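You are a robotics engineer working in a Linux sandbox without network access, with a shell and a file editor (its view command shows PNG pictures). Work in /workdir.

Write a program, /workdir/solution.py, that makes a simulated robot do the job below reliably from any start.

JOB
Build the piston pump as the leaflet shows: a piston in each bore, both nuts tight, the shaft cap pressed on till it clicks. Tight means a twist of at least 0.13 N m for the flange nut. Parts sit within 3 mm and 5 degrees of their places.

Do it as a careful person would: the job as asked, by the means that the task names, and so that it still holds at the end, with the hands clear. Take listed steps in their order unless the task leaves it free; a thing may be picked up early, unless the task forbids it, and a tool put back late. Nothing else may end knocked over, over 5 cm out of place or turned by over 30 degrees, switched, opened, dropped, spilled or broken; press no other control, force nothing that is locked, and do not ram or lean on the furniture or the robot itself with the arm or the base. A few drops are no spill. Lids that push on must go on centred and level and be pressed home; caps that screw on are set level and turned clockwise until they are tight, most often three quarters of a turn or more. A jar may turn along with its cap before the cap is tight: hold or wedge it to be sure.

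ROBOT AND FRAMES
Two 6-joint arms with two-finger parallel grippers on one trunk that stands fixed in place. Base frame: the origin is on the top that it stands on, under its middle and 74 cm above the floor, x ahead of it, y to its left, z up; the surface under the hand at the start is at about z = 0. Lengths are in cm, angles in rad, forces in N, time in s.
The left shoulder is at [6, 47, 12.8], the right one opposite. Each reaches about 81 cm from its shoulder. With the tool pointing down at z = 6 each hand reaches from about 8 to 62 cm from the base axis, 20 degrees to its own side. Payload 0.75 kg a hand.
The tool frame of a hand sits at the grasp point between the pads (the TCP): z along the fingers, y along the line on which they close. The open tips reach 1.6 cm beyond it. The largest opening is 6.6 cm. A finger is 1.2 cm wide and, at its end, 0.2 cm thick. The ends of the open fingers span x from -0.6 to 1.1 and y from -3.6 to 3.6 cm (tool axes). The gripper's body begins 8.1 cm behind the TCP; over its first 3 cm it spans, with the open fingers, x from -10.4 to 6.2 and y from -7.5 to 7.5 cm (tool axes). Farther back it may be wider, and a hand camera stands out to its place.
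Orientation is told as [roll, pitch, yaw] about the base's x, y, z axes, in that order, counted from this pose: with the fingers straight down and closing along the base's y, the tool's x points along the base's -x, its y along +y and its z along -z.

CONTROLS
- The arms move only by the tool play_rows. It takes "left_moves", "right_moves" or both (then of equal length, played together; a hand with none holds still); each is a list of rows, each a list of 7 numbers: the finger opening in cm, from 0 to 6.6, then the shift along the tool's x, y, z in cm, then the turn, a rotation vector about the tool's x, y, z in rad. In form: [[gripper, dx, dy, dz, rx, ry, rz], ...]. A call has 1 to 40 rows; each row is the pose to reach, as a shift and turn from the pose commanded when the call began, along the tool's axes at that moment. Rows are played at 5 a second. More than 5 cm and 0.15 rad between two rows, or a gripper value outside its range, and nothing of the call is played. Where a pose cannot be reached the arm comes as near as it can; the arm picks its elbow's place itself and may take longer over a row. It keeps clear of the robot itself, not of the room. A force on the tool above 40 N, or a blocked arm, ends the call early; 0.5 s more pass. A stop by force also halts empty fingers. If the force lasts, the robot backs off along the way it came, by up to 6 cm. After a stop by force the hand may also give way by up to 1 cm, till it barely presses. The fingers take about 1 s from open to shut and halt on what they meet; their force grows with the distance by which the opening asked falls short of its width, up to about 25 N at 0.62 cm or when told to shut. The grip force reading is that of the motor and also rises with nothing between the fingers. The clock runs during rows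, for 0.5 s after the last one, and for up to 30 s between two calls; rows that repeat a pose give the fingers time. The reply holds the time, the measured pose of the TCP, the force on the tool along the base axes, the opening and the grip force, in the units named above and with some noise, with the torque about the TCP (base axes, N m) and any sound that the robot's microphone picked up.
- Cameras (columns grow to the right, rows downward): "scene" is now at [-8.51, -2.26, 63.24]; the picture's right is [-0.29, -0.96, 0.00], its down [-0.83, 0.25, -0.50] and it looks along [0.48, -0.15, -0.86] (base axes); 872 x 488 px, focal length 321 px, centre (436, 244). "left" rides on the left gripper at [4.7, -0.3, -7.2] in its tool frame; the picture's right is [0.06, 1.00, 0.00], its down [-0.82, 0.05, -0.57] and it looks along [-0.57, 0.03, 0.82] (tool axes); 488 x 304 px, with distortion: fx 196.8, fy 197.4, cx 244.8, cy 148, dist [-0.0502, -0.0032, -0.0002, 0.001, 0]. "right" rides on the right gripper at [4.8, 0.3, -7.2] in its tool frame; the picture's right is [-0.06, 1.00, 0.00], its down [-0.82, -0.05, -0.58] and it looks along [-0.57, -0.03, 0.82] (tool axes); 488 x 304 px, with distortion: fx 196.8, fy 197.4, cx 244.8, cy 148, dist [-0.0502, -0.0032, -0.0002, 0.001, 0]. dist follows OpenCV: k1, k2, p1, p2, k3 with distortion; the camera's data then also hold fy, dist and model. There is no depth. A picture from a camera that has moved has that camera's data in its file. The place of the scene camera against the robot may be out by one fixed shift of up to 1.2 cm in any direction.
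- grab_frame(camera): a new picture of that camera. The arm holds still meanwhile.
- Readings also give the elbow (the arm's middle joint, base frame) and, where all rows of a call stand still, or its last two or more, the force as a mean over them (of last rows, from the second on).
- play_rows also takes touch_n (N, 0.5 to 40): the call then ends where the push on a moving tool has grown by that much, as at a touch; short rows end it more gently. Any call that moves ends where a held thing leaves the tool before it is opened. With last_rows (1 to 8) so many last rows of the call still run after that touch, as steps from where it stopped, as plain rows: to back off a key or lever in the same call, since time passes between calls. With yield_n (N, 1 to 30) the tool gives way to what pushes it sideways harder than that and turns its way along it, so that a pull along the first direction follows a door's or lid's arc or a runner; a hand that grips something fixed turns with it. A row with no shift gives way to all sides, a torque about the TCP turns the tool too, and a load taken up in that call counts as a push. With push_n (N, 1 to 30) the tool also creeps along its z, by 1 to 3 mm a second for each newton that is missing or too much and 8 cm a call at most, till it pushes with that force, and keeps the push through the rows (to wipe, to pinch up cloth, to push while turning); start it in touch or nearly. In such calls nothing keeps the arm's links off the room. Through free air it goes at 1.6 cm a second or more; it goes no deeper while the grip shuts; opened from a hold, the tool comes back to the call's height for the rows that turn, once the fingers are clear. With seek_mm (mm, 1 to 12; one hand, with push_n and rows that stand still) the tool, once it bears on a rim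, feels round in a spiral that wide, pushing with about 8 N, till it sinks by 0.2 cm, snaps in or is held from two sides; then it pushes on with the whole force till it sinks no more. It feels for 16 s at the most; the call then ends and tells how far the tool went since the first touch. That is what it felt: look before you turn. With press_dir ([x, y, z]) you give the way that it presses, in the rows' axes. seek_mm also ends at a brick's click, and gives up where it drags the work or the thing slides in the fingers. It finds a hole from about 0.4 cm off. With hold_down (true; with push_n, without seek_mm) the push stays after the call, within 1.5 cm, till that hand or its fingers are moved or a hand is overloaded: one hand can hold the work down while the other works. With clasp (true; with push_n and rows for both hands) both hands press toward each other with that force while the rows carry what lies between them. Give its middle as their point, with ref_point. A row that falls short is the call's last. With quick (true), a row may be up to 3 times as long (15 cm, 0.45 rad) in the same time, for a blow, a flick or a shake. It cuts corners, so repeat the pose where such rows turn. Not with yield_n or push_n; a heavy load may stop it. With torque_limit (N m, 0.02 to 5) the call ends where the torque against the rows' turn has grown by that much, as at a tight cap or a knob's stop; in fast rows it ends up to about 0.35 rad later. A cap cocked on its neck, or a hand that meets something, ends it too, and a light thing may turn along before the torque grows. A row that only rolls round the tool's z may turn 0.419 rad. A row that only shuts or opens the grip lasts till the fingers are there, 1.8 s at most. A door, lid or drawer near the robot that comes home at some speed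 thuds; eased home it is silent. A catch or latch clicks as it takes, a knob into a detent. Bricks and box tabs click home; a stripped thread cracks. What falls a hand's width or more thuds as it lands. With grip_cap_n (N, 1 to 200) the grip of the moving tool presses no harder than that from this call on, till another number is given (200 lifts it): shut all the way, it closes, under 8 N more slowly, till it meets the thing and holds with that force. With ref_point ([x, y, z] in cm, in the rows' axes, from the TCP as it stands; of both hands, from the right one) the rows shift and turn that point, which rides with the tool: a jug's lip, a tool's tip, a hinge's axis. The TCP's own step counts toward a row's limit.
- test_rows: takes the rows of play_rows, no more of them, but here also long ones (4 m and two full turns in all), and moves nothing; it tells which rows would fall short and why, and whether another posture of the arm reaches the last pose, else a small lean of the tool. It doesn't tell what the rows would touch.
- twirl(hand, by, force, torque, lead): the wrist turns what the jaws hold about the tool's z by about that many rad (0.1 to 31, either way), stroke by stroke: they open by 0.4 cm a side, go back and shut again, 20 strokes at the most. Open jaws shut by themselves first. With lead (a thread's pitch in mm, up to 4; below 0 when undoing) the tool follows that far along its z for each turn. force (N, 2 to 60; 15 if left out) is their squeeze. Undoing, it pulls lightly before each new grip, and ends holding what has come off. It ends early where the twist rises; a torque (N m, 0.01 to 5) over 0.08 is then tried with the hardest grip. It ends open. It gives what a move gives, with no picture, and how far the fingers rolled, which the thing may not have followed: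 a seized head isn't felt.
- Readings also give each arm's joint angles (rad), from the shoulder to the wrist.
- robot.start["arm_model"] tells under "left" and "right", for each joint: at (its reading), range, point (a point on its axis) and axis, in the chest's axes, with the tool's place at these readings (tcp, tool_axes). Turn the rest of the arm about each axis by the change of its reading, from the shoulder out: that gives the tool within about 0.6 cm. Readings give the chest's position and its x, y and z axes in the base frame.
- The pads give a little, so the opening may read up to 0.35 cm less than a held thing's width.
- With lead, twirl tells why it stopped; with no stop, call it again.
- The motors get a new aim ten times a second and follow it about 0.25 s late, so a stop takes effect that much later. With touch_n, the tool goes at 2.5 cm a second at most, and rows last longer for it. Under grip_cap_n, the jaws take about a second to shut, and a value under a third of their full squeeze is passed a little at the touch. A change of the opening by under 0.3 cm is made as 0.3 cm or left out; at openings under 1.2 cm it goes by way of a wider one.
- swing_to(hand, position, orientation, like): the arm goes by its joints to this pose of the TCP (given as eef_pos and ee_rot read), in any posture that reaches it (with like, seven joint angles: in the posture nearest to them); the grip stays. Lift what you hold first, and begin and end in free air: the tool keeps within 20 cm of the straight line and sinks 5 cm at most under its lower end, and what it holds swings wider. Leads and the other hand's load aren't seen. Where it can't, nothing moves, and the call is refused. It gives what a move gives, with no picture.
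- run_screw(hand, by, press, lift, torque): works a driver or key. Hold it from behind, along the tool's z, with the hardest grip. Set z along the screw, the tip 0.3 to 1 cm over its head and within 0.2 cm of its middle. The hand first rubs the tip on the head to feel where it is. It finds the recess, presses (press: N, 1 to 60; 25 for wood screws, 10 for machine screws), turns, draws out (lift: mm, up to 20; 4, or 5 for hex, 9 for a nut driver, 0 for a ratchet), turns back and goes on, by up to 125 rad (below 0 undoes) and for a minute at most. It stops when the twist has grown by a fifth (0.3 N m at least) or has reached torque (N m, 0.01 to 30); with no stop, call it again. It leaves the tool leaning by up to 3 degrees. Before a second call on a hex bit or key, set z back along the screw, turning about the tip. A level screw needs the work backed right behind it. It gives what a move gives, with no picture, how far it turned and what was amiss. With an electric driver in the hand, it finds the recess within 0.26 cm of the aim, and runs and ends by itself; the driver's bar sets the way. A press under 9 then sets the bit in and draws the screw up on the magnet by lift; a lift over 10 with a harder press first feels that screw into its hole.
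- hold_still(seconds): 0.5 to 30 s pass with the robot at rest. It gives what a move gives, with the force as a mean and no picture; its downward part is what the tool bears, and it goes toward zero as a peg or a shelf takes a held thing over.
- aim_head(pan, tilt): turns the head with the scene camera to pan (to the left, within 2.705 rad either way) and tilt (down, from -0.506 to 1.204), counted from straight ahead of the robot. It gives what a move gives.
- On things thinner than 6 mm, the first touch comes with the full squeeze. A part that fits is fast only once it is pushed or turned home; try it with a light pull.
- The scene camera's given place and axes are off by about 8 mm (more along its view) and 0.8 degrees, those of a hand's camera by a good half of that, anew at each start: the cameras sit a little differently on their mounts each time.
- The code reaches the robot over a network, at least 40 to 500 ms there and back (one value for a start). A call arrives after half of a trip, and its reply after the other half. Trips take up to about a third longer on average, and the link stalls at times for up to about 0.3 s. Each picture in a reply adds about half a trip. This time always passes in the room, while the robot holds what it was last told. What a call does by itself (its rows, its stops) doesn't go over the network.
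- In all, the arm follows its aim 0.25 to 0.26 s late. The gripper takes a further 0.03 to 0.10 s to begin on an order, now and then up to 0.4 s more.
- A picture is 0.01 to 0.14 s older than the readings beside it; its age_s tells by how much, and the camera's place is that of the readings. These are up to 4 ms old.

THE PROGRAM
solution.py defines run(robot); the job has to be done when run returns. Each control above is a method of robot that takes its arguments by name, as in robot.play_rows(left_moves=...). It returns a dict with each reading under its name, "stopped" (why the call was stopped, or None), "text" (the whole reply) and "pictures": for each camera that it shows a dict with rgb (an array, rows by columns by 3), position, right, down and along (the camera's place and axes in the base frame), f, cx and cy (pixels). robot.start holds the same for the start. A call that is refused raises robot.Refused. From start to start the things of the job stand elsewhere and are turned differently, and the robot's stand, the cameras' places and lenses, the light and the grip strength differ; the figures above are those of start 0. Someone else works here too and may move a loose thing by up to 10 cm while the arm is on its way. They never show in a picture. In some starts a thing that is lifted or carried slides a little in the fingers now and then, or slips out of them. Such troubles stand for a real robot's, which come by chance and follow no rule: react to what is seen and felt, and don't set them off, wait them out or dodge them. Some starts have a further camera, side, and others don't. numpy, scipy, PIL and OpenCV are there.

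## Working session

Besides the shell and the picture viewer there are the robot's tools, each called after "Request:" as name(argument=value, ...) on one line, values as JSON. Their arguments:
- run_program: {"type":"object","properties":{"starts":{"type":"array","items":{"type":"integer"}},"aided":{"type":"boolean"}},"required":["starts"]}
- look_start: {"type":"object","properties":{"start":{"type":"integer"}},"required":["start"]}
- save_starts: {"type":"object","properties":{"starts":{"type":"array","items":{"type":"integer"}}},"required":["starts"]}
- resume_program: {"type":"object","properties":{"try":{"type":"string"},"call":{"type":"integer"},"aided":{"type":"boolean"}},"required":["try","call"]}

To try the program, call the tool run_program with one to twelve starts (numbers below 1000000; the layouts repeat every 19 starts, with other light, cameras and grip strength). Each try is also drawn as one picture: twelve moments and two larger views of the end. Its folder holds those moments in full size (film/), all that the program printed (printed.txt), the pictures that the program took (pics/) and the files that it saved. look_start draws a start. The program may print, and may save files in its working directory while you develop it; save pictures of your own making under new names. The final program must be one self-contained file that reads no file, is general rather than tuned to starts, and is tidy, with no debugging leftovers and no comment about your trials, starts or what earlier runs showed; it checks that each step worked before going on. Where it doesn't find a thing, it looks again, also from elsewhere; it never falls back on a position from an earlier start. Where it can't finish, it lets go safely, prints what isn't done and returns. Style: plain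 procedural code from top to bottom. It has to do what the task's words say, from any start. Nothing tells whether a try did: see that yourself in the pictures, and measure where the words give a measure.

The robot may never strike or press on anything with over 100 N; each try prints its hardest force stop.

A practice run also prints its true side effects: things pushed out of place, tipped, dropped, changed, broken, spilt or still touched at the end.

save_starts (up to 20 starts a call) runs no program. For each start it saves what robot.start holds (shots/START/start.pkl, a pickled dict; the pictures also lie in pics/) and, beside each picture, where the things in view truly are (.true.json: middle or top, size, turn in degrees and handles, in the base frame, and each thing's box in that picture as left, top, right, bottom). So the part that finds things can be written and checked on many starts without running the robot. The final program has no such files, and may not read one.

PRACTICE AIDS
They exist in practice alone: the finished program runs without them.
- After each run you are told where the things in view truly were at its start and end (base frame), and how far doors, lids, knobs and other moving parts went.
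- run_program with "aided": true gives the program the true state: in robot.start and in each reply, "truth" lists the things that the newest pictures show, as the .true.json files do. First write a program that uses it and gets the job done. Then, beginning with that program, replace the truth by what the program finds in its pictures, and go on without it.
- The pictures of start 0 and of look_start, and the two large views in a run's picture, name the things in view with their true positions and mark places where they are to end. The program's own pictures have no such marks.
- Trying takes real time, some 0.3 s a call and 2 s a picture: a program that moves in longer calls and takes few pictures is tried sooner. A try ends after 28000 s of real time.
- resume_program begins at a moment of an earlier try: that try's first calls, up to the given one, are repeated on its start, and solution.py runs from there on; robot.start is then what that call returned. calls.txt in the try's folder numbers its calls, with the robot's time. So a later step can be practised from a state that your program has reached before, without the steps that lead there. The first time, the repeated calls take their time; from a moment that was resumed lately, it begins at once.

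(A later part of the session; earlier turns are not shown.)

View /workdir/pics/m0.png

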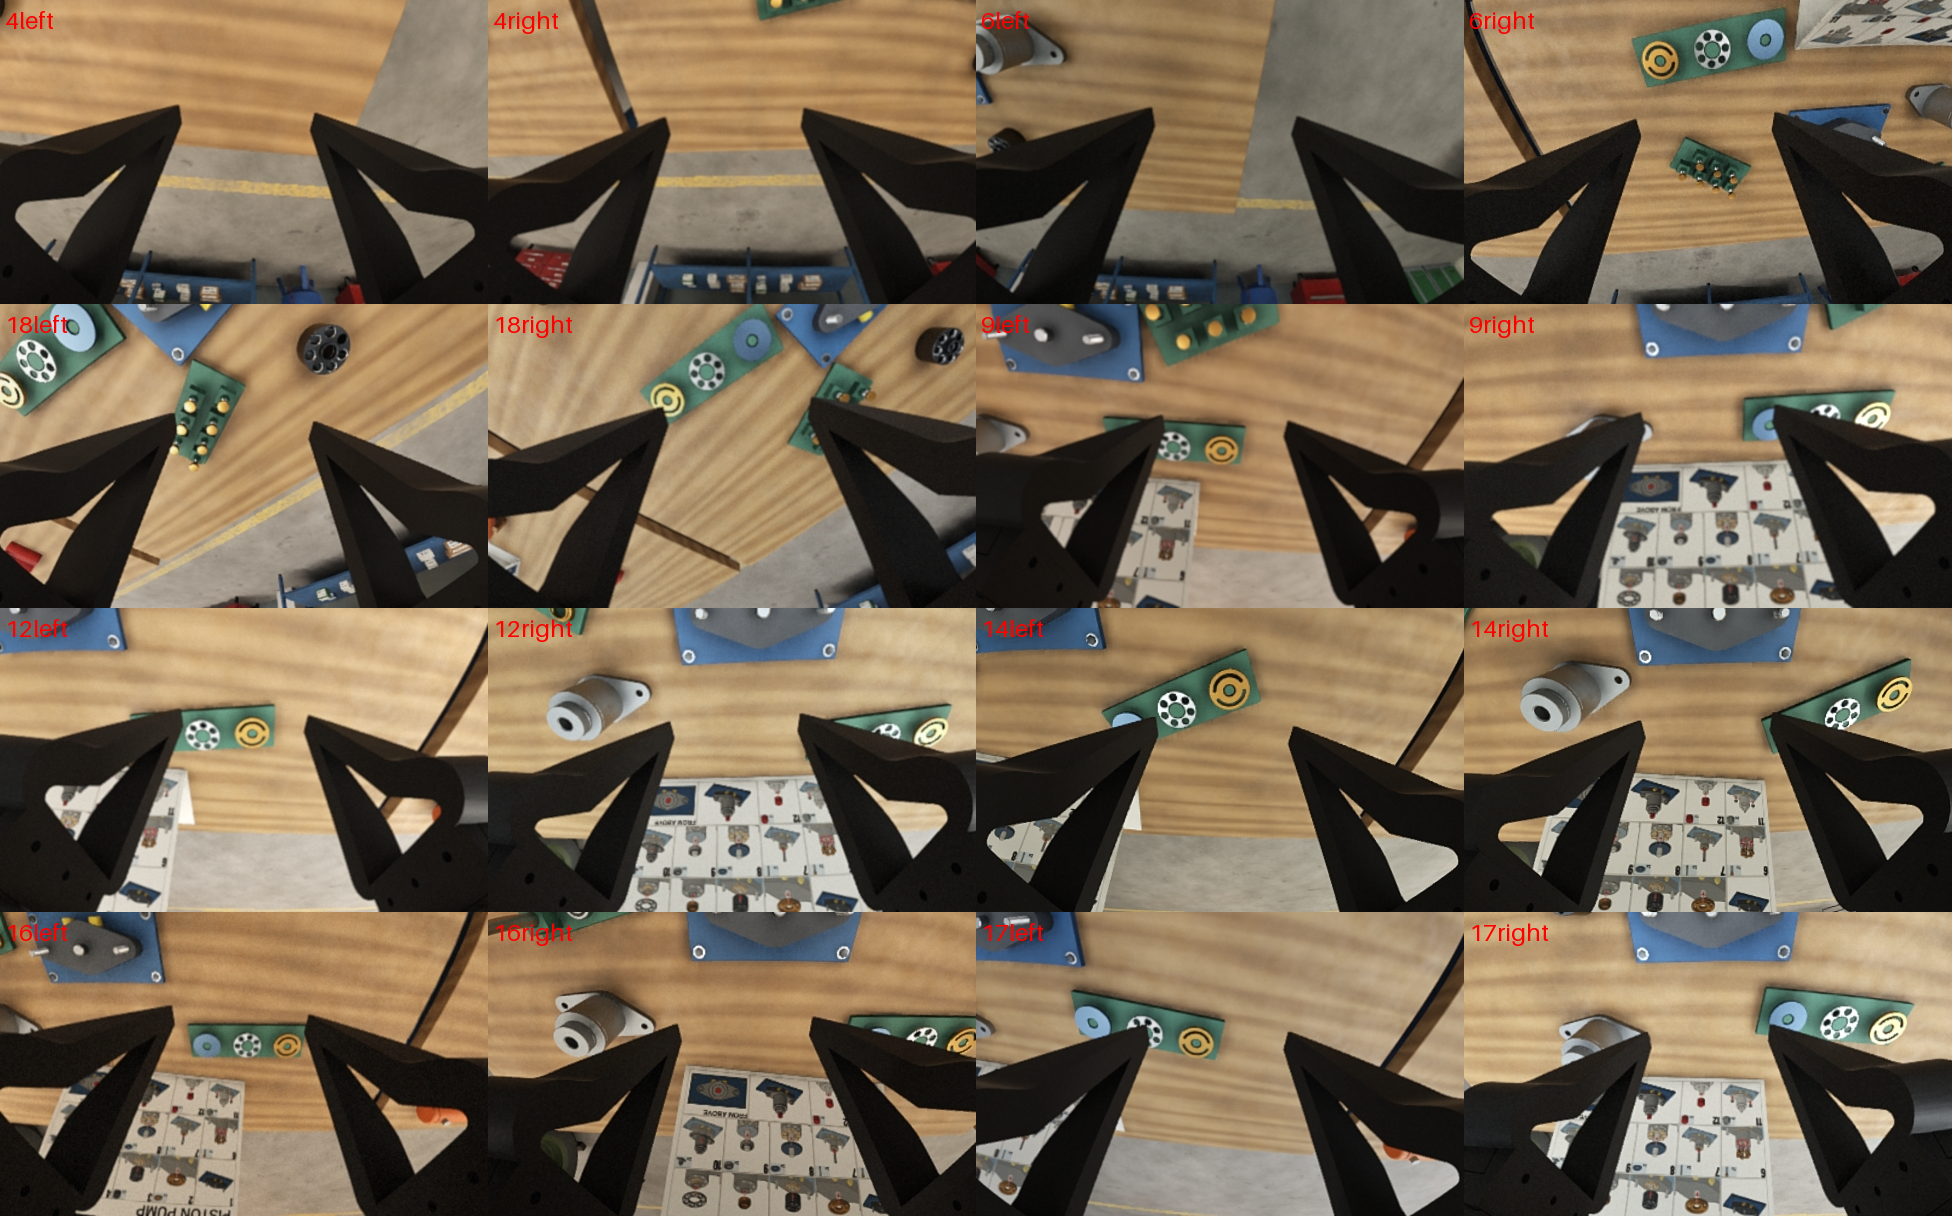

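```bash
cd /workdir; python3 - <<'E'
import json,glob,pickle
import numpy as np
from scipy.spatial.transform import Rotation as Ro
np.set_printoptions(precision=2,suppress=True,linewidth=200)
R0=np.diag([-1.,1,-1])
for i in range(19):
    s=pickle.load(open(f'/workdir/shots/{i}/start.pkl','rb'))
    o=[]
    for h in ('left','right'):
        R=Ro.from_euler('xyz',s[h+'_ee_rot']).as_matrix()@R0
        p=s['pictures'][h]
        o+=[R.T@(p['position']-np.array(s[h+'_eef_pos'])),R.T@p['along'],R.T@p['right'],p['f'],p['cx'],p['cy'],p['dist'][0]]
    print(i,*o)
E
```

```text
0 [ 4.81 -0.28 -7.17] [-0.57  0.03  0.82] [0.06 1.   0.  ] 196.8 244.8 148.0 -0.0502 [ 4.9   0.36 -7.1 ] [-0.57 -0.03  0.82] [-0.06  1.    0.  ] 196.8 244.8 148.0 -0.0502
1 [ 4.71 -0.23 -7.16] [-0.57  0.04  0.82] [ 0.06  1.   -0.  ] 196.8 244.8 148.0 -0.0502 [ 4.6   0.38 -7.1 ] [-0.57 -0.03  0.82] [-0.06  1.   -0.  ] 196.8 244.8 148.0 -0.0502
2 [ 4.8  -0.31 -7.15] [-0.57  0.03  0.82] [0.06 1.   0.  ] 196.8 244.8 148.0 -0.0502 [ 4.88  0.2  -7.09] [-0.57 -0.03  0.82] [-0.06  1.   -0.  ] 196.8 244.8 148.0 -0.0502
3 [ 4.72 -0.26 -7.13] [-0.57  0.03  0.82] [ 0.06  1.   -0.  ] 196.8 244.8 148.0 -0.0502 [ 4.61  0.37 -7.07] [-0.57 -0.03  0.82] [-0.06  1.    0.  ] 196.8 244.8 148.0 -0.0502
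4 [ 4.77 -0.24 -7.17] [-0.57  0.03  0.82] [0.06 1.   0.  ] 196.8 244.8 148.0 -0.0502 [ 4.76  0.43 -7.12] [-0.57 -0.03  0.82] [-0.06  1.    0.  ] 196.8 244.8 148.0 -0.0502
5 [ 4.76 -0.32 -7.18] [-0.57  0.03  0.82] [ 0.06  1.   -0.  ] 196.8 244.8 148.0 -0.0502 [ 4.85  0.12 -7.09] [-0.57 -0.03  0.82] [-0.06  1.   -0.  ] 196.8 244.8 148.0 -0.0502
6 [ 4.82 -0.3  -7.17] [-0.57  0.03  0.82] [0.06 1.   0.  ] 196.8 244.8 148.0 -0.0502 [ 4.94  0.32 -7.07] [-0.57 -0.03  0.82] [-0.06  1.   -0.  ] 196.8 244.8 148.0 -0.0502
7 [ 4.74 -0.28 -7.15] [-0.57  0.03  0.82] [ 0.06  1.   -0.  ] 196.8 244.8 148.0 -0.0502 [ 4.6   0.27 -7.12] [-0.57 -0.04  0.82] [-0.06  1.    0.  ] 196.8 244.8 148.0 -0.0502
8 [ 4.68 -0.22 -7.13] [-0.57  0.03  0.82] [0.06 1.   0.  ] 196.8 244.8 148.0 -0.0502 [ 4.58  0.38 -7.1 ] [-0.57 -0.04  0.82] [-0.06  1.    0.  ] 196.8 244.8 148.0 -0.0502
9 [ 4.69 -0.37 -7.18] [-0.57  0.04  0.82] [ 0.06  1.   -0.  ] 196.8 244.8 148.0 -0.0502 [ 4.59  0.16 -7.09] [-0.58 -0.03  0.82] [-0.06  1.   -0.  ] 196.8 244.8 148.0 -0.0502
10 [ 4.79 -0.27 -7.15] [-0.57  0.03  0.82] [0.06 1.   0.  ] 196.8 244.8 148.0 -0.0502 [ 4.9   0.37 -7.1 ] [-0.57 -0.03  0.82] [-0.06  1.   -0.  ] 196.8 244.8 148.0 -0.0502
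11 [ 4.81 -0.31 -7.15] [-0.57  0.03  0.82] [0.06 1.   0.  ] 196.8 244.8 148.0 -0.0502 [ 4.91  0.26 -7.09] [-0.58 -0.04  0.82] [-0.06  1.    0.  ] 196.8 244.8 148.0 -0.0502
12 [ 4.71 -0.32 -7.14] [-0.57  0.03  0.82] [ 0.06  1.   -0.  ] 196.8 244.8 148.0 -0.0502 [ 4.71  0.18 -7.1 ] [-0.57 -0.03  0.82] [-0.06  1.    0.  ] 196.8 244.8 148.0 -0.0502
13 [ 4.77 -0.26 -7.14] [-0.57  0.03  0.82] [0.06 1.   0.  ] 196.8 244.8 148.0 -0.0502 [ 4.85  0.39 -7.11] [-0.57 -0.04  0.82] [-0.06  1.    0.  ] 196.8 244.8 148.0 -0.0502
14 [ 4.74 -0.21 -7.12] [-0.57  0.03  0.82] [0.06 1.   0.  ] 196.8 244.8 148.0 -0.0502 [ 4.7   0.45 -7.08] [-0.57 -0.03  0.82] [-0.06  1.    0.  ] 196.8 244.8 148.0 -0.0502
15 [ 4.68 -0.34 -7.14] [-0.57  0.04  0.82] [ 0.06  1.   -0.  ] 196.8 244.8 148.0 -0.0502 [ 4.62  0.12 -7.09] [-0.57 -0.03  0.82] [-0.06  1.   -0.  ] 196.8 244.8 148.0 -0.0502
16 [ 4.84 -0.3  -7.09] [-0.57  0.04  0.82] [ 0.06  1.   -0.  ] 196.8 244.8 148.0 -0.0502 [ 4.59  0.18 -7.05] [-0.58 -0.03  0.82] [-0.06  1.    0.  ] 196.8 244.8 148.0 -0.0502
17 [ 4.69 -0.24 -7.13] [-0.57  0.03  0.82] [0.06 1.   0.  ] 196.8 244.8 148.0 -0.0502 [ 4.44  0.32 -6.91] [-0.57 -0.04  0.82] [-0.06  1.    0.  ] 196.8 244.8 148.0 -0.0502
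18 [ 4.7  -0.25 -7.12] [-0.58  0.04  0.82] [ 0.06  1.   -0.  ] 196.8 244.8 148.0 -0.0502 [ 4.62  0.36 -7.07] [-0.57 -0.03  0.82] [-0.06  1.   -0.  ] 196.8 244.8 148.0 -0.0502
```

```bash
mkdir -p /workdir/dev && cd /workdir && cat > dev/xlib.py <<'E'
import numpy as np, pickle, time
from scipy.spatial.transform import Rotation as Ro
np.set_printoptions(precision=3,suppress=True,linewidth=200)
R0=np.diag([-1.,1,-1])
LOG=[]
ST={}
def rd(r,h):
    return np.array(r[h+'_eef_pos']),Ro.from_euler('xyz',r[h+'_ee_rot']).as_matrix()@R0
def ori(yaw,tilt=0.):
    return Ro.from_euler('ZY',[yaw,-tilt]).as_matrix()@R0
def init(robot):
    ST['robot']=robot; ST['last']=robot.start
    for h in ('left','right'):
        p,R=rd(robot.start,h); ST[h]=dict(p=p,R=R,g=robot.start[h+'_width'])
    LOG.append(('start',robot.start))
def log(tag,r):
    ST['last']=r
    r=dict(r); r['cmd']={h:dict(ST[h]) for h in ('left','right')}
    LOG.append((tag,r))
def go(h,p=None,R=None,g=None,step=3.,astep=.12,hold=0,tag='go',**kw):
    s=ST[h]; p=s['p'] if p is None else np.array(p,float); R=s['R'] if R is None else R; g=s['g'] if g is None else g
    while True:
        d=s['R'].T@(p-s['p']); w=Ro.from_matrix(s['R'].T@R).as_rotvec()
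        n=max(1,int(np.ceil(max(np.linalg.norm(d)/step,np.linalg.norm(w)/astep))))
        m=min(n,40-hold)
        rows=[[g,*(d*k/n),*(w*k/n)] for k in range(1,m+1)]
        rows+=[rows[-1]]*hold
        r=ST['robot'].play_rows(**{h+'_moves':[[float(x) for x in q] for q in rows]},**kw)
        s['p']=s['p']+s['R']@d*m/n; s['R']=s['R']@Ro.from_rotvec(w*m/n).as_matrix(); s['g']=g
        log(tag,r)
        if m==n or r['stopped']: break
    pm,Rm=rd(r,h)
    print(tag,h,'t',r['t'],'cmd',s['p'],'err',pm-s['p'],'rot',np.degrees(Ro.from_matrix(Rm@s['R'].T).as_rotvec()),'F',r[h+'_force'],'w',r[h+'_width'],r['stopped'],list(r.get('pictures',{})))
    return r
def snap(h,tag='snap'):
    r=ST['robot'].grab_frame(camera=h); log(tag,r); return r
def save():
    pickle.dump(LOG,open('log.pkl','wb'))
E
cat > dev/x1.py <<'E'
def run(robot):
    init(robot)
    try:
        r=go('right',[30,-20,24],ori(0.9),hold=2); print(r['text']); print(r.keys())
        r=snap('right'); print(r['text']); print(r.keys())
        c=np.array([27.,-5,0])
        for z,yaw,tilt in [(18,1.1,0),(14,1.1,0),(10,1.1,0),(10,0.3,0),(10,-0.5,0),(10,-1.3,0),(10,1.9,0),(10,2.7,0),(10,1.1,0.4),(8,1.1,0.7),(8,0.8,0.7)]:
            go('right',c+[0,0,z],ori(yaw,tilt),hold=2); snap('right')
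        go('right',c+[0,0,18],ori(1.1,0),hold=2)
        for g in (5,3,1.5,0):
            go('right',g=g,hold=5); snap('right')
        print(robot.test_rows(right_moves=[[6.6,-20,0,0,0,0,0],[6.6,-40,0,0,0,0,0]]))
    finally: save()
E
cat dev/xlib.py dev/x1.py > solution.py
```

```text
(no output)
```

Request:
run_program(starts=[0], aided=true)

```text
start 0: the program ran to its end; ended at 48 s after 34 calls; force stops 0; side effects: none; picture: runs/003_start0/film.png
truly, at the start (base frame, cm): valve plate middle [43.1, 32.2, 2.7], turned -99.0 degrees; cylinder barrel middle [9.4, -13.6, 2.5], turned -91.0 degrees; guide collar middle [19.4, -20.8, 1.9], turned -91.0 degrees; retainer plate middle [41.8, 23.8, 2.6], turned -99.0 degrees; piston middle [5.6, 26.7, 3.6], turned -106.0 degrees; piston middle [4.5, 22.9, 3.6], turned -106.0 degrees; piston middle [3.4, 19.0, 3.6], turned -106.0 degrees; piston middle [2.3, 15.2, 3.6], turned -106.0 degrees; piston middle [8.9, 23.7, 3.6], turned -106.0 degrees; piston middle [7.8, 19.9, 3.6], turned -106.0 degrees; piston middle [6.7, 16.0, 3.6], turned -106.0 degrees; drive shaft middle [19.2, -31.8, 6.6], turned -91.0 degrees; thrust plate middle [40.5, 15.4, 2.7], turned -99.0 degrees; shaft bearing middle [19.1, -26.3, 1.8], turned -91.0 degrees; pump housing middle [31.3, -31.8, 4.9], turned -99.0 degrees; flange nut middle [14.6, -20.7, 1.9], turned -91.0 degrees
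truly, at the end (base frame, cm): valve plate middle [43.1, 32.2, 2.7], turned -99.0 degrees; cylinder barrel middle [9.4, -13.6, 2.5], turned -91.0 degrees; guide collar middle [19.4, -20.8, 1.9], turned -91.0 degrees; retainer plate middle [41.8, 23.8, 2.6], turned -99.0 degrees; piston middle [5.6, 26.7, 3.6], turned -106.0 degrees; piston middle [4.5, 22.9, 3.6], turned -106.0 degrees; piston middle [3.4, 19.0, 3.6], turned -106.0 degrees; piston middle [2.3, 15.2, 3.6], turned -106.0 degrees; piston middle [8.9, 23.7, 3.6], turned -106.0 degrees; piston middle [7.8, 19.9, 3.6], turned -106.0 degrees; piston middle [6.7, 16.0, 3.6], turned -106.0 degrees; drive shaft middle [19.2, -31.8, 6.6], turned -91.0 degrees; thrust plate middle [40.5, 15.4, 2.7], turned -99.0 degrees; shaft bearing middle [19.1, -26.3, 1.8], turned -91.0 degrees; pump housing middle [31.3, -31.8, 4.9], turned -99.0 degrees; flange nut middle [14.6, -20.7, 1.9], turned -91.0 degrees
57 -1.81 -1.66] rot [   1.255   14.165 -159.805] F [1.4, 3.1, -0.3] w 3.0 None []
go right t 44.4 cmd [27. -5. 18.] err [ 0.6  -1.78 -1.64] rot [   1.475   14.347 -159.739] F [3.1, 6.9, 0.7] w 1.5 None []
go right t 47.2 cmd [27. -5. 18.] err [ 0.59 -1.79 -1.61] rot [   1.475   14.347 -159.739] F [1.2, 1.3, -1.0] w 0.0 None []
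{'stopped': None, 'text': 'every row is in reach', 'every row is in reach': '', 'truth': [{'name': 'valve plate', 'centre': [43.1, 32.2, 2.7], 'size': [5.8, 5.8, 0.6], 'yaw': -99.0, 'tilt': 0, 'foot_top_z': [2.4, 3.0]}, {'name': 'cylinder barrel', 'centre': [9.4, -13.6, 2.5], 'size': [5.8, 5.8, 5.0], 'yaw': -91.0, 'tilt': 0, 'foot_top_z': [0.0, 5.0]}, {'name': 'guide collar', 'centre': [19.4, -20.8, 1.9], 'size': [3.0, 3.0, 1.4], 'yaw': -91.0, 'tilt': 0, 'foot_top_z': [1.2, 2.6]}, {'name': 'retainer plate', 'centre': [41.8, 23.8, 2.6], 'size': [5.8, 5.8, 0.4], 'yaw': -99.0, 'tilt': 0, 'foot_top_z': [2.4, 2.8]}, {'name': 'piston', 'centre': [5.6, 26.7, 3.6], 'size': [1.6, 1.6, 4.7], 'yaw': -106.0, 'tilt': 0, 'foot_top_z': [1.2, 5.9]}, {'name': 'piston', 'centre': [4.5, 22.9, 3.6], 'size': [1.6, 1.6, 4.7], 'yaw': -106.0, 'tilt': 0, 'foot_top_z': [1.2, 5.9]}, {'name': 'piston', 'centre': [3.4, 19.0, 3.6], 'size': [1.6, 1.6, 4.7], 'yaw': -106.0, 'tilt': 0, 'foot_top_z': [1.2, 5.9]}, {'name': 'piston', 'centre': [2.3, 15.2, 3.6], 'size': [1.6, 1.6, 4.7], 'yaw': -106.0, 'tilt': 0, 'foot_top_z': [1.2, 5.9]}, {'name': 'piston', 'centre': [8.9, 23.7, 3.6], 'size': [1.6, 1.6, 4.7], 'yaw': -106.0, 'tilt': 0, 'foot_top_z': [1.2, 5.9]}, {'name': 'piston', 'centre': [7.8, 19.9, 3.6], 'size': [1.6, 1.6, 4.7], 'yaw': -106.0, 'tilt': 0, 'foot_top_z': [1.2, 5.9]}, {'name': 'piston', 'centre': [6.7, 16.0, 3.6], 'size': [1.6, 1.6, 4.7], 'yaw': -106.0, 'tilt': 0, 'foot_top_z': [1.2, 5.9]}, {'name': 'drive shaft', 'centre': [19.2, -31.8, 6.6], 'size': [1.6, 1.6, 10.8], 'yaw': -91.0, 'tilt': 0, 'foot_top_z': [1.2, 12.0]}, {'name': 'thrust plate', 'centre': [40.5, 15.4, 2.7], 'size': [5.8, 5.8, 0.6], 'yaw': -99.0, 'tilt': 0, 'foot_top_z': [2.4, 3.0]}, {'name': 'shaft bearing', 'centre': [19.1,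 -26.3, 1.8], 'size': [3.5, 3.5, 1.1], 'yaw': -91.0, 'tilt': 0, 'foot_top_z': [1.2, 2.3]}, {'name': 'pump housing', 'centre': [31.3, -31.8, 4.9], 'size': [16.7, 8.0, 9.8], 'yaw': -99.0, 'tilt': 0, 'foot_top_z': [0.0, 9.8]}, {'name': 'flange nut', 'centre': [14.6, -20.7, 1.9], 'size': [2.2, 2.2, 1.4], 'yaw': -91.0, 'tilt': 0, 'foot_top_z': [1.2, 2.6]}], 'pictures': {}}
```

```bash
cd /workdir; ls runs/003_start0 runs/003_start0/pics | head -40; cut -c1-260 runs/003_start0/printed.txt; head -5 runs/003_start0/calls.txt | cut -c1-300
```

```text
runs/003_start0:
calls.txt
film
film.png
log.pkl
pics
printed.txt
solution.py

runs/003_start0/pics:
000_left.json
000_left.png
000_right.json
000_right.png
000_scene.json
000_scene.png
002_right.json
002_right.png
005_right.json
005_right.png
007_right.json
007_right.png
009_right.json
009_right.png
012_right.json
012_right.png
014_right.json
014_right.png
017_right.json
017_right.png
019_right.json
019_right.png
022_right.json
022_right.png
024_right.json
024_right.png
027_right.json
027_right.png
029_right.json
029_right.png
go right t 3.2 cmd [ 30. -20.  24.] err [-0.18 -0.14 -0.2 ] rot [-0.464 -0.583 -0.229] F [-4.5, -4.5, -4.0] w 6.6 None []
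t: 3.2
left_eef_pos: [27.84, 31.24, 34.55]
left_ee_rot: [0.002, 0.007, -0.001]
left_force: [-1.7, 0.5, -1.9]
left_mean force: [-1.23, 0.84, -2.29]
left_wrist_torque: [-0.03, -0.13, 0.01]
left_width: 6.6
left_grasp_force: 0.1
left_joint angles: [0.623, -0.222, 0.0, 1.412, 0.003, 1.96, 0.621]
left_elbow: [5.39, 47.51, 43.4]
right_eef_pos: [29.82, -20.14, 23.8]
right_ee_rot: [-0.013, 0.0, 0.896]
right_force: [-4.5, -4.5, -4.0]
right_mean force: [-3.95, -4.35, -3.63]
right_wrist_torque: [0.14, -0.08, 0.0]
right_width: 6.6
right_grasp_force: 0.1
right_joint angles: [0.852, 0.0, 0.0, 1.539, -0.012, 1.604, -0.044]
right_elbow: [9.89, -42.49, 42.8]
right joints allow a turn about the tool's z of: [2.967, -2.967]
chest position: [0.0, -0.0, 12.8]
chest axes: [[1.0, 0.0, 0.0], [0.0, 1.0, 0.0], [0.0, 0.0, 1.0]]
head pan, tilt: [-0.293, 1.044]
dict_keys(['stopped', 'text', 't', 'left_eef_pos', 'left_ee_rot', 'left_force', 'left_mean force', 'left_wrist_torque', 'left_width', 'left_grasp_force', 'left_joint angles', 'left_elbow', 'right_eef_pos', 'right_ee_rot', 'right_force', 'right_mean force', 'ri
taken
dict_keys(['stopped', 'text', 'taken', 'truth', 'pictures'])
go right t 6.2 cmd [27. -5. 18.] err [ 0.15 -0.25 -0.36] rot [-0.979 -0.529 -0.224] F [-3.9, -8.3, -3.1] w 6.6 None []
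go right t 8.4 cmd [27. -5. 14.] err [ 0.18 -0.07  0.18] rot [-0.518 -0.765  0.001] F [0.9, 2.2, 2.9] w 6.6 None []
go right t 10.5 cmd [27. -5. 10.] err [ 0.18 -0.07  0.13] rot [-0.567 -0.611  0.116] F [1.1, 1.5, 2.5] w 6.6 None []
go right t 13.8 cmd [27. -5. 10.] err [ 0.14 -0.11 -0.16] rot [-0.537 -0.588  0.284] F [-0.9, -2.3, 1.0] w 6.6 None []
go right t 16.9 cmd [27. -5. 10.] err [ 0.13 -0.13 -0.21] rot [-0.634 -0.569  0.456] F [-0.3, -0.4, 1.4] w 6.6 None []
go right t 20.1 cmd [27. -5. 10.] err [ 0.13 -0.14 -0.29] rot [-0.663 -0.604  0.518] F [0.6, 2.0, 1.7] w 6.6 None []
go right t 22.7 cmd [27. -5. 10.] err [ 0.13 -0.16 -0.33] rot [ -1.025   0.694 139.525] F [-1.4, -1.4, 0.6] w 6.6 None []
go right t 26.1 cmd [27. -5. 10.] err [ 0.13 -0.1  -0.39] rot [ -0.728   0.534 139.123] F [1.4, 2.0, 2.1] w 6.6 None []
go right t 29.1 cmd [27. -5. 10.] err [ 0.23 -0.31 -0.34] rot [   0.988   17.395 -177.031] F [-5.5, -8.2, -1.5] w 6.6 None []
go right t 31.5 cmd [27. -5.  8.] err [ 0.63 -0.08 -0.31] rot [   0.145   17.729 -176.873] F [-6.0, -12.5, -1.0] w 6.6 None []
go right t 33.1 cmd [27. -5.  8.] err [ 0.63 -0.05 -0.3 ] rot [   2.56    16.049 -159.833] F [-6.0, -9.8, -0.9] w 6.6 None []
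go right t 36.3 cmd [27. -5. 18.] err [ 0.58 -1.72 -1.76] rot [   1.41    14.118 -159.818] F [4.2, 7.4, 2.2] w 6.6 None []
go right t 38.5 cmd [27. -5. 18.] err [ 0.57 -1.76 -1.74] rot [   1.41    14.118 -159.818] F [1.4, 3.4, -1.3] w 5.0 None []
go right t 41.5 cmd [27. -5. 18.] err [ 0.57 -1.81 -1.66] rot [   1.255   14.165 -159.805] F [1.4, 3.1, -0.3] w 3.0 None []
go right t 44.4 cmd [27. -5. 18.] err [ 0.6  -1.78 -1.64] rot [   1.475   14.347 -159.739] F [3.1, 6.9, 0.7] w 1.5 None []
go right t 47.2 cmd [27. -5. 18.] err [ 0.59 -1.79 -1.61] rot [   1.475   14.347 -159.739] F [1.2, 1.3, -1.0] w 0.0 None []
{'stopped': None, 'text': 'every row is in reach', 'every row is in reach': '', 'truth': [{'name': 'valve plate', 'centre': [43.1, 32.2, 2.7], 'size': [5.8, 5.8, 0.6], 'yaw': -99.0, 'tilt': 0, 'foot_top_z': [2.4, 3.0]}, {'name': 'cylinder barrel', 'centre': [9
1 3.2 s play_rows
2 3.6 s grab_frame
3 6.2 s play_rows
4 6.5 s grab_frame
5 8.4 s play_rows
```

View /workdir/runs/003_start0/film.png

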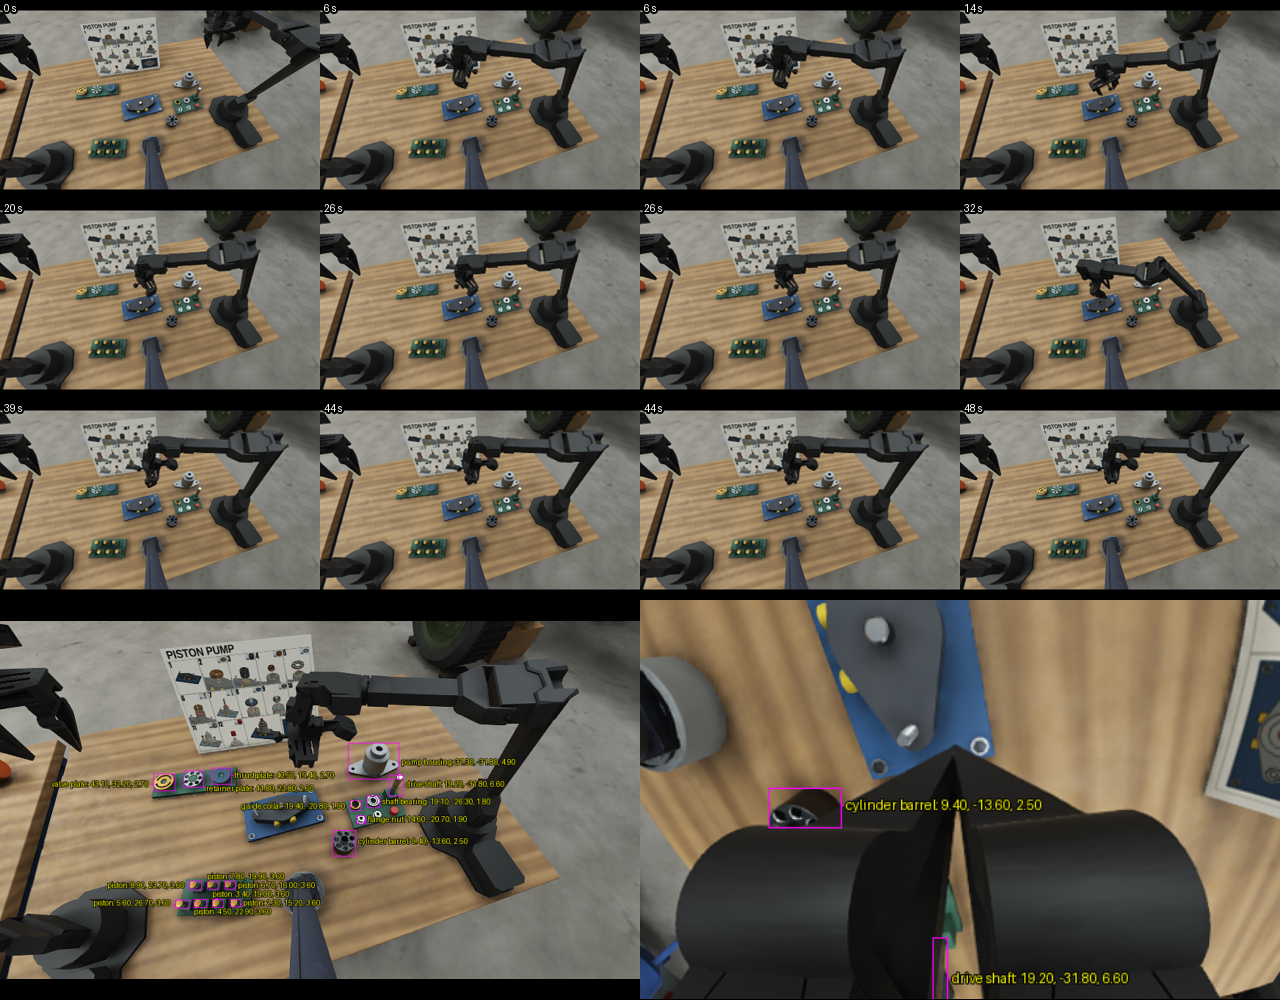

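```bash
cd /workdir; cat > dev/mont.py <<'E'
import sys,glob
from PIL import Image, ImageDraw
def mont(files,out,cols=4,scale=1.0):
    ims=[Image.open(f).convert('RGB') for f in files]
    w,h=int(ims[0].width*scale),int(ims[0].height*scale)
    W=Image.new('RGB',(w*cols,h*((len(ims)+cols-1)//cols)))
    for n,(f,im) in enumerate(zip(files,ims)):
        im=im.resize((w,h),Image.LANCZOS)
        ImageDraw.Draw(im).text((3,h-18),f.split('/')[-1][:-4],fill=(255,255,0),font_size=14)
        W.paste(im,((n%cols)*w,(n//cols)*h))
    W.save(out)
if __name__=='__main__':
    mont(sys.argv[4:],sys.argv[1],int(sys.argv[2]),float(sys.argv[3]))
E
python3 dev/mont.py pics/m0.png 4 1 $(ls runs/003_start0/pics/*_right.png | tail -n +2); cat runs/003_start0/pics/005_right.json
```

```text
{"position": [24.56, -9.12, 24.82], "right": [-0.8609, 0.5085, -0.0155], "down": [0.4116, 0.7142, 0.5661], "along": [0.299, 0.481, -0.8241], "f": 196.8, "cx": 244.8, "cy": 148.0, "fy": 197.4, "dist": [-0.0502, -0.0032, -0.0002, 0.001, 0], "model": "radial", "age_s": 0.136}
```

View /workdir/pics/m0.png

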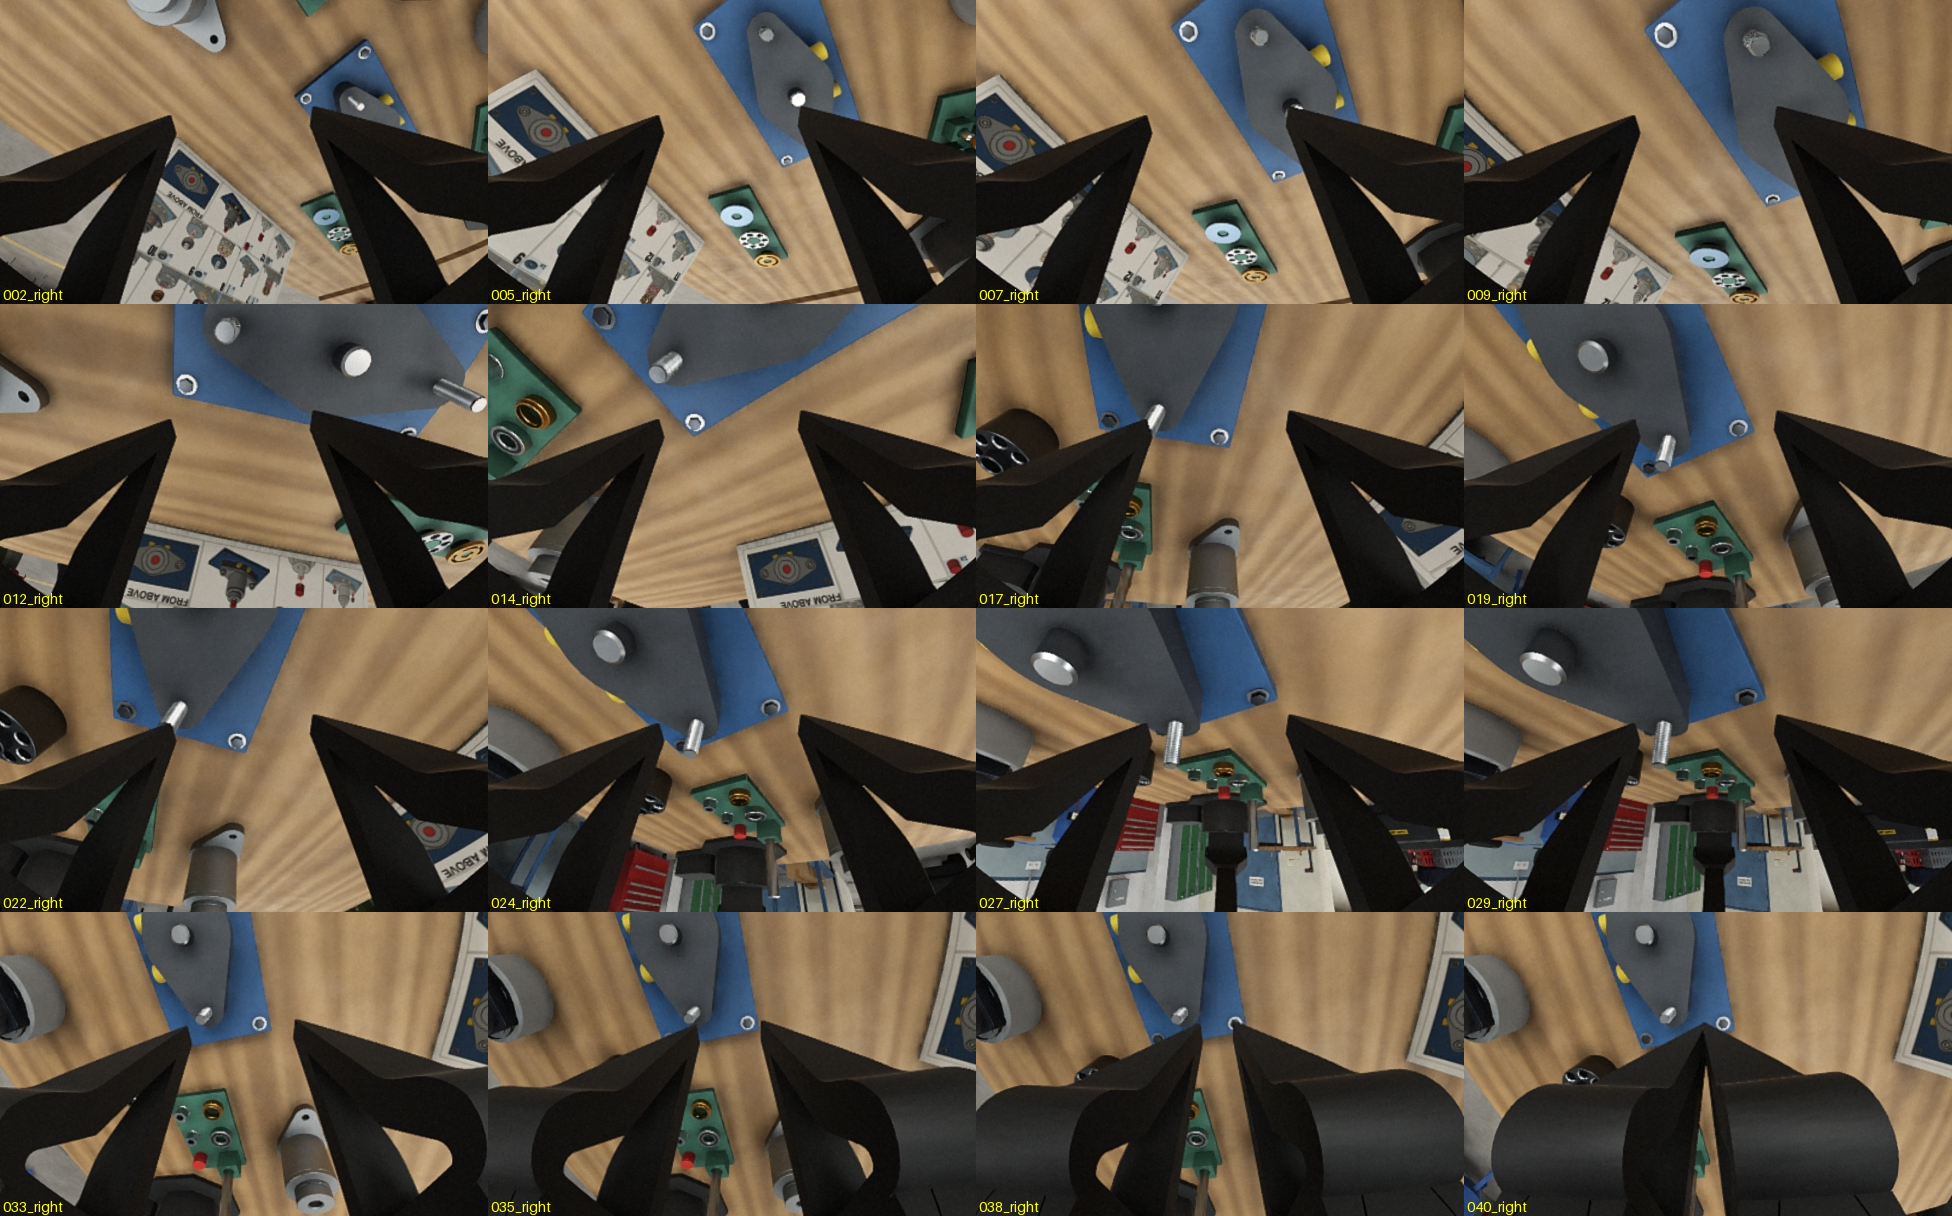

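```bash
cd /workdir && cat > dev/xlib.py <<'E'
import numpy as np, pickle, time
from scipy.spatial.transform import Rotation as Ro
np.set_printoptions(precision=3,suppress=True,linewidth=200)
R0=np.diag([-1.,1,-1])
LOG=[]
ST={}
SH={'left':np.array([6,47,12.8]),'right':np.array([6,-47,12.8])}
def Rz(a): return Ro.from_rotvec([0,0,a]).as_matrix()
def Ry(a): return Ro.from_rotvec([0,a,0]).as_matrix()
def wrap(a): return (a+np.pi)%(2*np.pi)-np.pi
def ik(h,p,R):
    w=p-20*R[:,2]-SH[h]; q1=np.arctan2(w[1],w[0]); r=np.hypot(w[0],w[1]); d=np.hypot(r,w[2]); L1,L2=30.594,30.
    if d>L1+L2-.5: return None
    e=np.arccos((d*d-L1*L1-L2*L2)/(2*L1*L2)); a=np.arctan2(r,w[2])-np.arctan2(L2*np.sin(e),L1+L2*np.cos(e))
    q2=a-.1974; q3=e+.1974
    M=(Rz(q1)@Ry(q2+q3)).T@R
    q5=np.arccos(M[2,2]); q4=np.arctan2(M[1,2],M[0,2]); q6=np.arctan2(M[2,1],-M[2,0])
    q=np.array([q1,q2,q3,q4,q5,q6])
    lo=np.array([-2.95,-1.7,.1,-2.95,.2,-2.93]); hi=np.array([2.95,1.15,3.,2.95,2.12,2.93])
    return q if (q>lo).all() and (q<hi).all() else None
def rd(r,h):
    return np.array(r[h+'_eef_pos']),Ro.from_euler('xyz',r[h+'_ee_rot']).as_matrix()@R0
def ori(yaw,tilt=0.):
    return Ro.from_euler('ZY',[yaw,-tilt]).as_matrix()@R0
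def azi(h,p): return np.arctan2(p[1]-SH[h][1],p[0]-SH[h][0])
def cyl(h,p,R):
    a=azi(h,p)
    return np.array([np.hypot(*(p-SH[h])[:2]),a,p[2],*Ro.from_matrix(Rz(-a)@R@R0).as_euler('ZYX')])
def uncyl(h,c):
    return np.array([SH[h][0]+c[0]*np.cos(c[1]),SH[h][1]+c[0]*np.sin(c[1]),c[2]]),Rz(c[1])@Ro.from_euler('ZYX',c[3:]).as_matrix()@R0
def init(robot):
    ST['robot']=robot; ST['last']=robot.start
    for h in ('left','right'):
        p,R=rd(robot.start,h); ST[h]=dict(p=p,R=R,g=robot.start[h+'_width'])
    LOG.append(('start',robot.start))
def log(tag,r):
    if 't' in r: ST['last']=r
    r=dict(r); r['cmd']={h:dict(ST[h]) for h in ('left','right')}
    LOG.append((tag,r))
def go(h,p=None,R=None,g=None,step=3.,astep=.12,hold=0,tag='go',**kw):
    s=ST[h]; p=s['p'] if p is None else np.array(p,float); R=s['R'] if R is None else R; g=s['g'] if g is None else g
    if ik(h,p,R) is None:
        print(tag,'UNREACHABLE',p); return None
    a,b=cyl(h,s['p'],s['R']),cyl(h,p,R)
    n=max(1,int(np.ceil(max((np.hypot(b[0]-a[0],b[2]-a[2])+abs(b[1]-a[1])*max(a[0],b[0]))/step,(abs(b[1]+b[3]-a[1]-a[3])+np.abs(b[4:]-a[4:]).sum())/astep))))
    P=[uncyl(h,a+(b-a)*k/n) for k in range(1,n+1)]; P+=[P[-1]]*hold
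    while P:
        Q,P=P[:40],P[40:]
        rows=[[g,*(s['R'].T@(x-s['p'])),*Ro.from_matrix(s['R'].T@X).as_rotvec()] for x,X in Q]
        r=ST['robot'].play_rows(**{h+'_moves':[[float(x) for x in q] for q in rows]},**kw)
        s['p'],s['R']=Q[-1]; s['g']=g
        log(tag,r)
        if r['stopped']: break
    pm,Rm=rd(r,h)
    print(tag,h,'t',r['t'],'cmd',s['p'],'err',pm-s['p'],'rot',np.degrees(Ro.from_matrix(Rm@s['R'].T).as_rotvec()),'F',r[h+'_force'],'w',r[h+'_width'],r['stopped'])
    return r
def snap(h,tag='snap'):
    r=ST['robot'].grab_frame(camera=h); log(tag,r); return r
def save():
    pickle.dump(LOG,open('log.pkl','wb'))
E
cat > dev/x2.py <<'E'
def view(h,tag,c,views,safe=19):
    c=np.array(c,float)
    first=True
    for dy,tilt,d in views:
        R=ori(azi(h,c)+dy,tilt); p=c-R[:,2]*d
        if ik(h,p,R) is None:
            print('skip',tag,dy,tilt,d); continue
        if first:
            go(h,[*ST[h]['p'][:2],max(safe,ST[h]['p'][2])]); go(h,[p[0],p[1],max(safe,p[2])],R); first=False
        go(h,p,R,hold=2,tag=tag); snap(h,tag)
def run(robot):
    init(robot)
    try:
        view('right','housing',[31.3,-31.8,8],[(0,0,14),(0,-.4,10),(0,0,7),(1.2,0,7),(-1.2,0,7),(0,.5,8),(-.9,.6,8),(.5,.5,8)])
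        view('right','shaftholder',[17,-26.3,2],[(0,0,20),(0,-.4,15),(1.5,0,14),(-1.5,0,14),(2.6,0,14),(-2.6,0,14)])
        view('right','collar',[19.4,-20.8,2.6],[(-2.6,0,5),(-2.6,.4,5),(2.6,.3,5)])
        view('right','barrel',[9.4,-13.6,5],[(0,0,12),(0,-.4,7),(0,0,5),(0,.5,5),(-1.2,0,5),(1.2,0,5)])
        view('right','fixture',[22.5,-2,3],[(0,0,18),(0,-.3,13),(0,0,10),(-1.1,0,10),(-2.2,0,10),(1.1,0,10),(2.2,0,10),(0,.5,8),(-1.1,.5,8),(0,.8,6),(0,0,4)])
        go('right',[*ST['right']['p'][:2],19]); go('right',[30,-40,25],ori(0))
        view('left','plates',[41.8,23.8,2.7],[(0,0,20),(0,-.3,13),(0,0,10),(.5,0,10),(-1.,0,10),(.5,.5,8),(.5,0,4)])
        view('left','valve',[43.1,32.2,2.7],[(.3,0,4),(.3,.6,4)])
        view('left','thrust',[40.5,15.4,2.7],[(.5,0,4),(.5,.6,4)])
        view('left','leaflet',[60,3,13],[(.5,.6,14),(.5,.4,9)],safe=22)
        view('left','pistons',[5.6,20.5,5],[(0,0,18),(0,-.4,12),(0,0,8),(1.3,0,8),(-1.3,0,8),(0,.5,7),(0,.8,7)])
        view('left','fixtureL',[22.5,-2,3],[(0,.3,16),(0,0,9),(1.1,0,9),(-1.1,0,9),(0,.4,8),(0,.4,4)])
    finally: save()
E
cat dev/xlib.py dev/x2.py > solution.py
```

```text
(no output)
```

Request:
run_program(starts=[0], aided=true)

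```text
start 0: the program ran to its end; ended at 276 s after 136 calls; force stops 0; side effects: none; picture: runs/004_start0/film.png
truly, at the start (base frame, cm): valve plate middle [43.1, 32.2, 2.7], turned -99.0 degrees; cylinder barrel middle [9.4, -13.6, 2.5], turned -91.0 degrees; guide collar middle [19.4, -20.8, 1.9], turned -91.0 degrees; retainer plate middle [41.8, 23.8, 2.6], turned -99.0 degrees; piston middle [5.6, 26.7, 3.6], turned -106.0 degrees; piston middle [4.5, 22.9, 3.6], turned -106.0 degrees; piston middle [3.4, 19.0, 3.6], turned -106.0 degrees; piston middle [2.3, 15.2, 3.6], turned -106.0 degrees; piston middle [8.9, 23.7, 3.6], turned -106.0 degrees; piston middle [7.8, 19.9, 3.6], turned -106.0 degrees; piston middle [6.7, 16.0, 3.6], turned -106.0 degrees; drive shaft middle [19.2, -31.8, 6.6], turned -91.0 degrees; thrust plate middle [40.5, 15.4, 2.7], turned -99.0 degrees; shaft bearing middle [19.1, -26.3, 1.8], turned -91.0 degrees; pump housing middle [31.3, -31.8, 4.9], turned -99.0 degrees; flange nut middle [14.6, -20.7, 1.9], turned -91.0 degrees
truly, at the end (base frame, cm): valve plate middle [43.1, 32.2, 2.7], turned -99.0 degrees; cylinder barrel middle [9.4, -13.6, 2.5], turned -91.0 degrees; guide collar middle [19.4, -20.8, 1.9], turned -91.0 degrees; piston middle [5.6, 26.7, 3.6], turned -106.0 degrees; piston middle [4.5, 22.9, 3.6], turned -106.0 degrees; piston middle [3.4, 19.0, 3.6], turned -106.0 degrees; piston middle [2.3, 15.2, 3.6], turned -106.0 degrees; piston middle [8.9, 23.7, 3.6], turned -106.0 degrees; piston middle [7.8, 19.9, 3.6], turned -106.0 degrees; piston middle [6.7, 16.0, 3.6], turned -106.0 degrees; drive shaft middle [19.2, -31.8, 6.6], turned -91.0 degrees; shaft bearing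 middle [19.1, -26.3, 1.8], turned -91.0 degrees; pump housing middle [31.3, -31.8, 4.9], turned -99.0 degrees; flange nut middle [14.6, -20.7, 1.9], turned -91.0 degrees; flange nut middle [14.5, -25.7, 1.9], turned -91.0 degrees; shaft cap middle [14.2, -30.6, 2.2], turned -91.0 degrees
26] F [-6.6, 4.9, -4.1] w 6.6 None
thrust left t 214.5 cmd [40.5 15.4  6.7] err [ 0.22 -0.05  0.51] rot [-0.319 -0.334 -0.084] F [0.2, -1.4, 1.7] w 6.6 None
thrust left t 217.7 cmd [38.307 15.94   6.001] err [ 0.093  0.07  -0.811] rot [1.177 0.591 0.245] F [4.0, -5.9, -0.9] w 6.6 None
skip leaflet 0.5 0.6 14
skip leaflet 0.5 0.4 9
go left t 220.1 cmd [38.307 15.94  19.   ] err [-0.067  0.12  -1.48 ] rot [1.893 1.055 0.162] F [0.3, 0.2, -3.7] w 6.6 None
go left t 224.8 cmd [ 5.6 20.5 23. ] err [ 0.15 -0.38 -0.35] rot [ 0.795 -0.696  0.562] F [-0.5, -4.7, 2.3] w 6.6 None
pistons left t 226.4 cmd [ 5.6 20.5 23. ] err [ 0.1  -0.31 -0.34] rot [ 1.023 -0.699  0.389] F [1.1, -3.9, 1.4] w 6.6 None
pistons left t 229.0 cmd [ 5.529 15.828 16.053] err [ 0.051  0.242 -0.023] rot [ 0.28  -0.478 -0.036] F [1.0, 6.0, -1.8] w 6.6 None
pistons left t 231.6 cmd [ 5.6 20.5 13. ] err [ 0.02 -0.13 -0.31] rot [ 1.307 -0.707 -0.014] F [-0.9, -6.5, 0.9] w 6.6 None
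pistons left t 235.7 cmd [ 5.6 20.5 13. ] err [ 0.03 -0.08 -0.4 ] rot [ 1.041 -0.724 -0.002] F [0.9, -6.0, 0.4] w 6.6 None
pistons left t 241.9 cmd [ 5.6 20.5 13. ] err [ 0.04 -0.04 -0.37] rot [ 0.868 -0.602  0.056] F [-0.2, -1.8, -1.6] w 6.6 None
pistons left t 247.0 cmd [ 5.651 23.856 11.143] err [ 0.189  0.004 -0.163] rot [ 0.562 -0.615  0.091] F [0.9, -5.3, 1.3] w 6.6 None
pistons left t 249.4 cmd [ 5.676 25.521  9.877] err [ 0.114 -0.101  0.033] rot [ 0.623 -0.412  0.173] F [0.1, -4.3, 0.8] w 6.6 None
go left t 251.6 cmd [ 5.676 25.521 19.   ] err [ 0.044  0.059 -0.82 ] rot [ 0.96  -0.704  0.171] F [-0.8, -1.1, -4.4] w 6.6 None
go left t 255.4 cmd [20.991  2.481 19.   ] err [-0.161  0.389 -0.15 ] rot [ 0.556 -0.22  -0.399] F [-2.0, 6.4, -3.6] w 6.6 None
fixtureL left t 256.9 cmd [20.991  2.481 18.285] err [ 0.039 -0.001  0.295] rot [ 0.014 -0.4    0.118] F [0.4, -1.7, 3.3] w 6.6 None
fixtureL left t 259.2 cmd [22.5 -2.  12. ] err [ 0.08  0.32 -0.15] rot [ 0.58  -0.107 -0.002] F [-3.4, 10.0, -2.3] w 6.6 None
fixtureL left t 263.1 cmd [22.5 -2.  12. ] err [ 0.12  0.21 -0.16] rot [ 0.38  -0.172 -0.058] F [-2.3, 9.3, -2.7] w 6.6 None
fixtureL left t 268.7 cmd [22.5 -2.  12. ] err [ 0.11  0.13 -0.17] rot [ 0.611 -0.193  0.631] F [-3.0, 7.9, -1.9] w 6.6 None
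fixtureL left t 273.2 cmd [21.506  0.952 10.368] err [ 0.184  0.038 -1.368] rot [ 1.827  0.499 -0.187] F [1.7, -7.4, -0.4] w 6.6 None
fixtureL left t 275.4 cmd [22.003 -0.524  6.684] err [ 0.127  0.344 -0.034] rot [ 0.539  0.013 -0.164] F [-0.3, 5.1, 1.0] w 6.6 None
```

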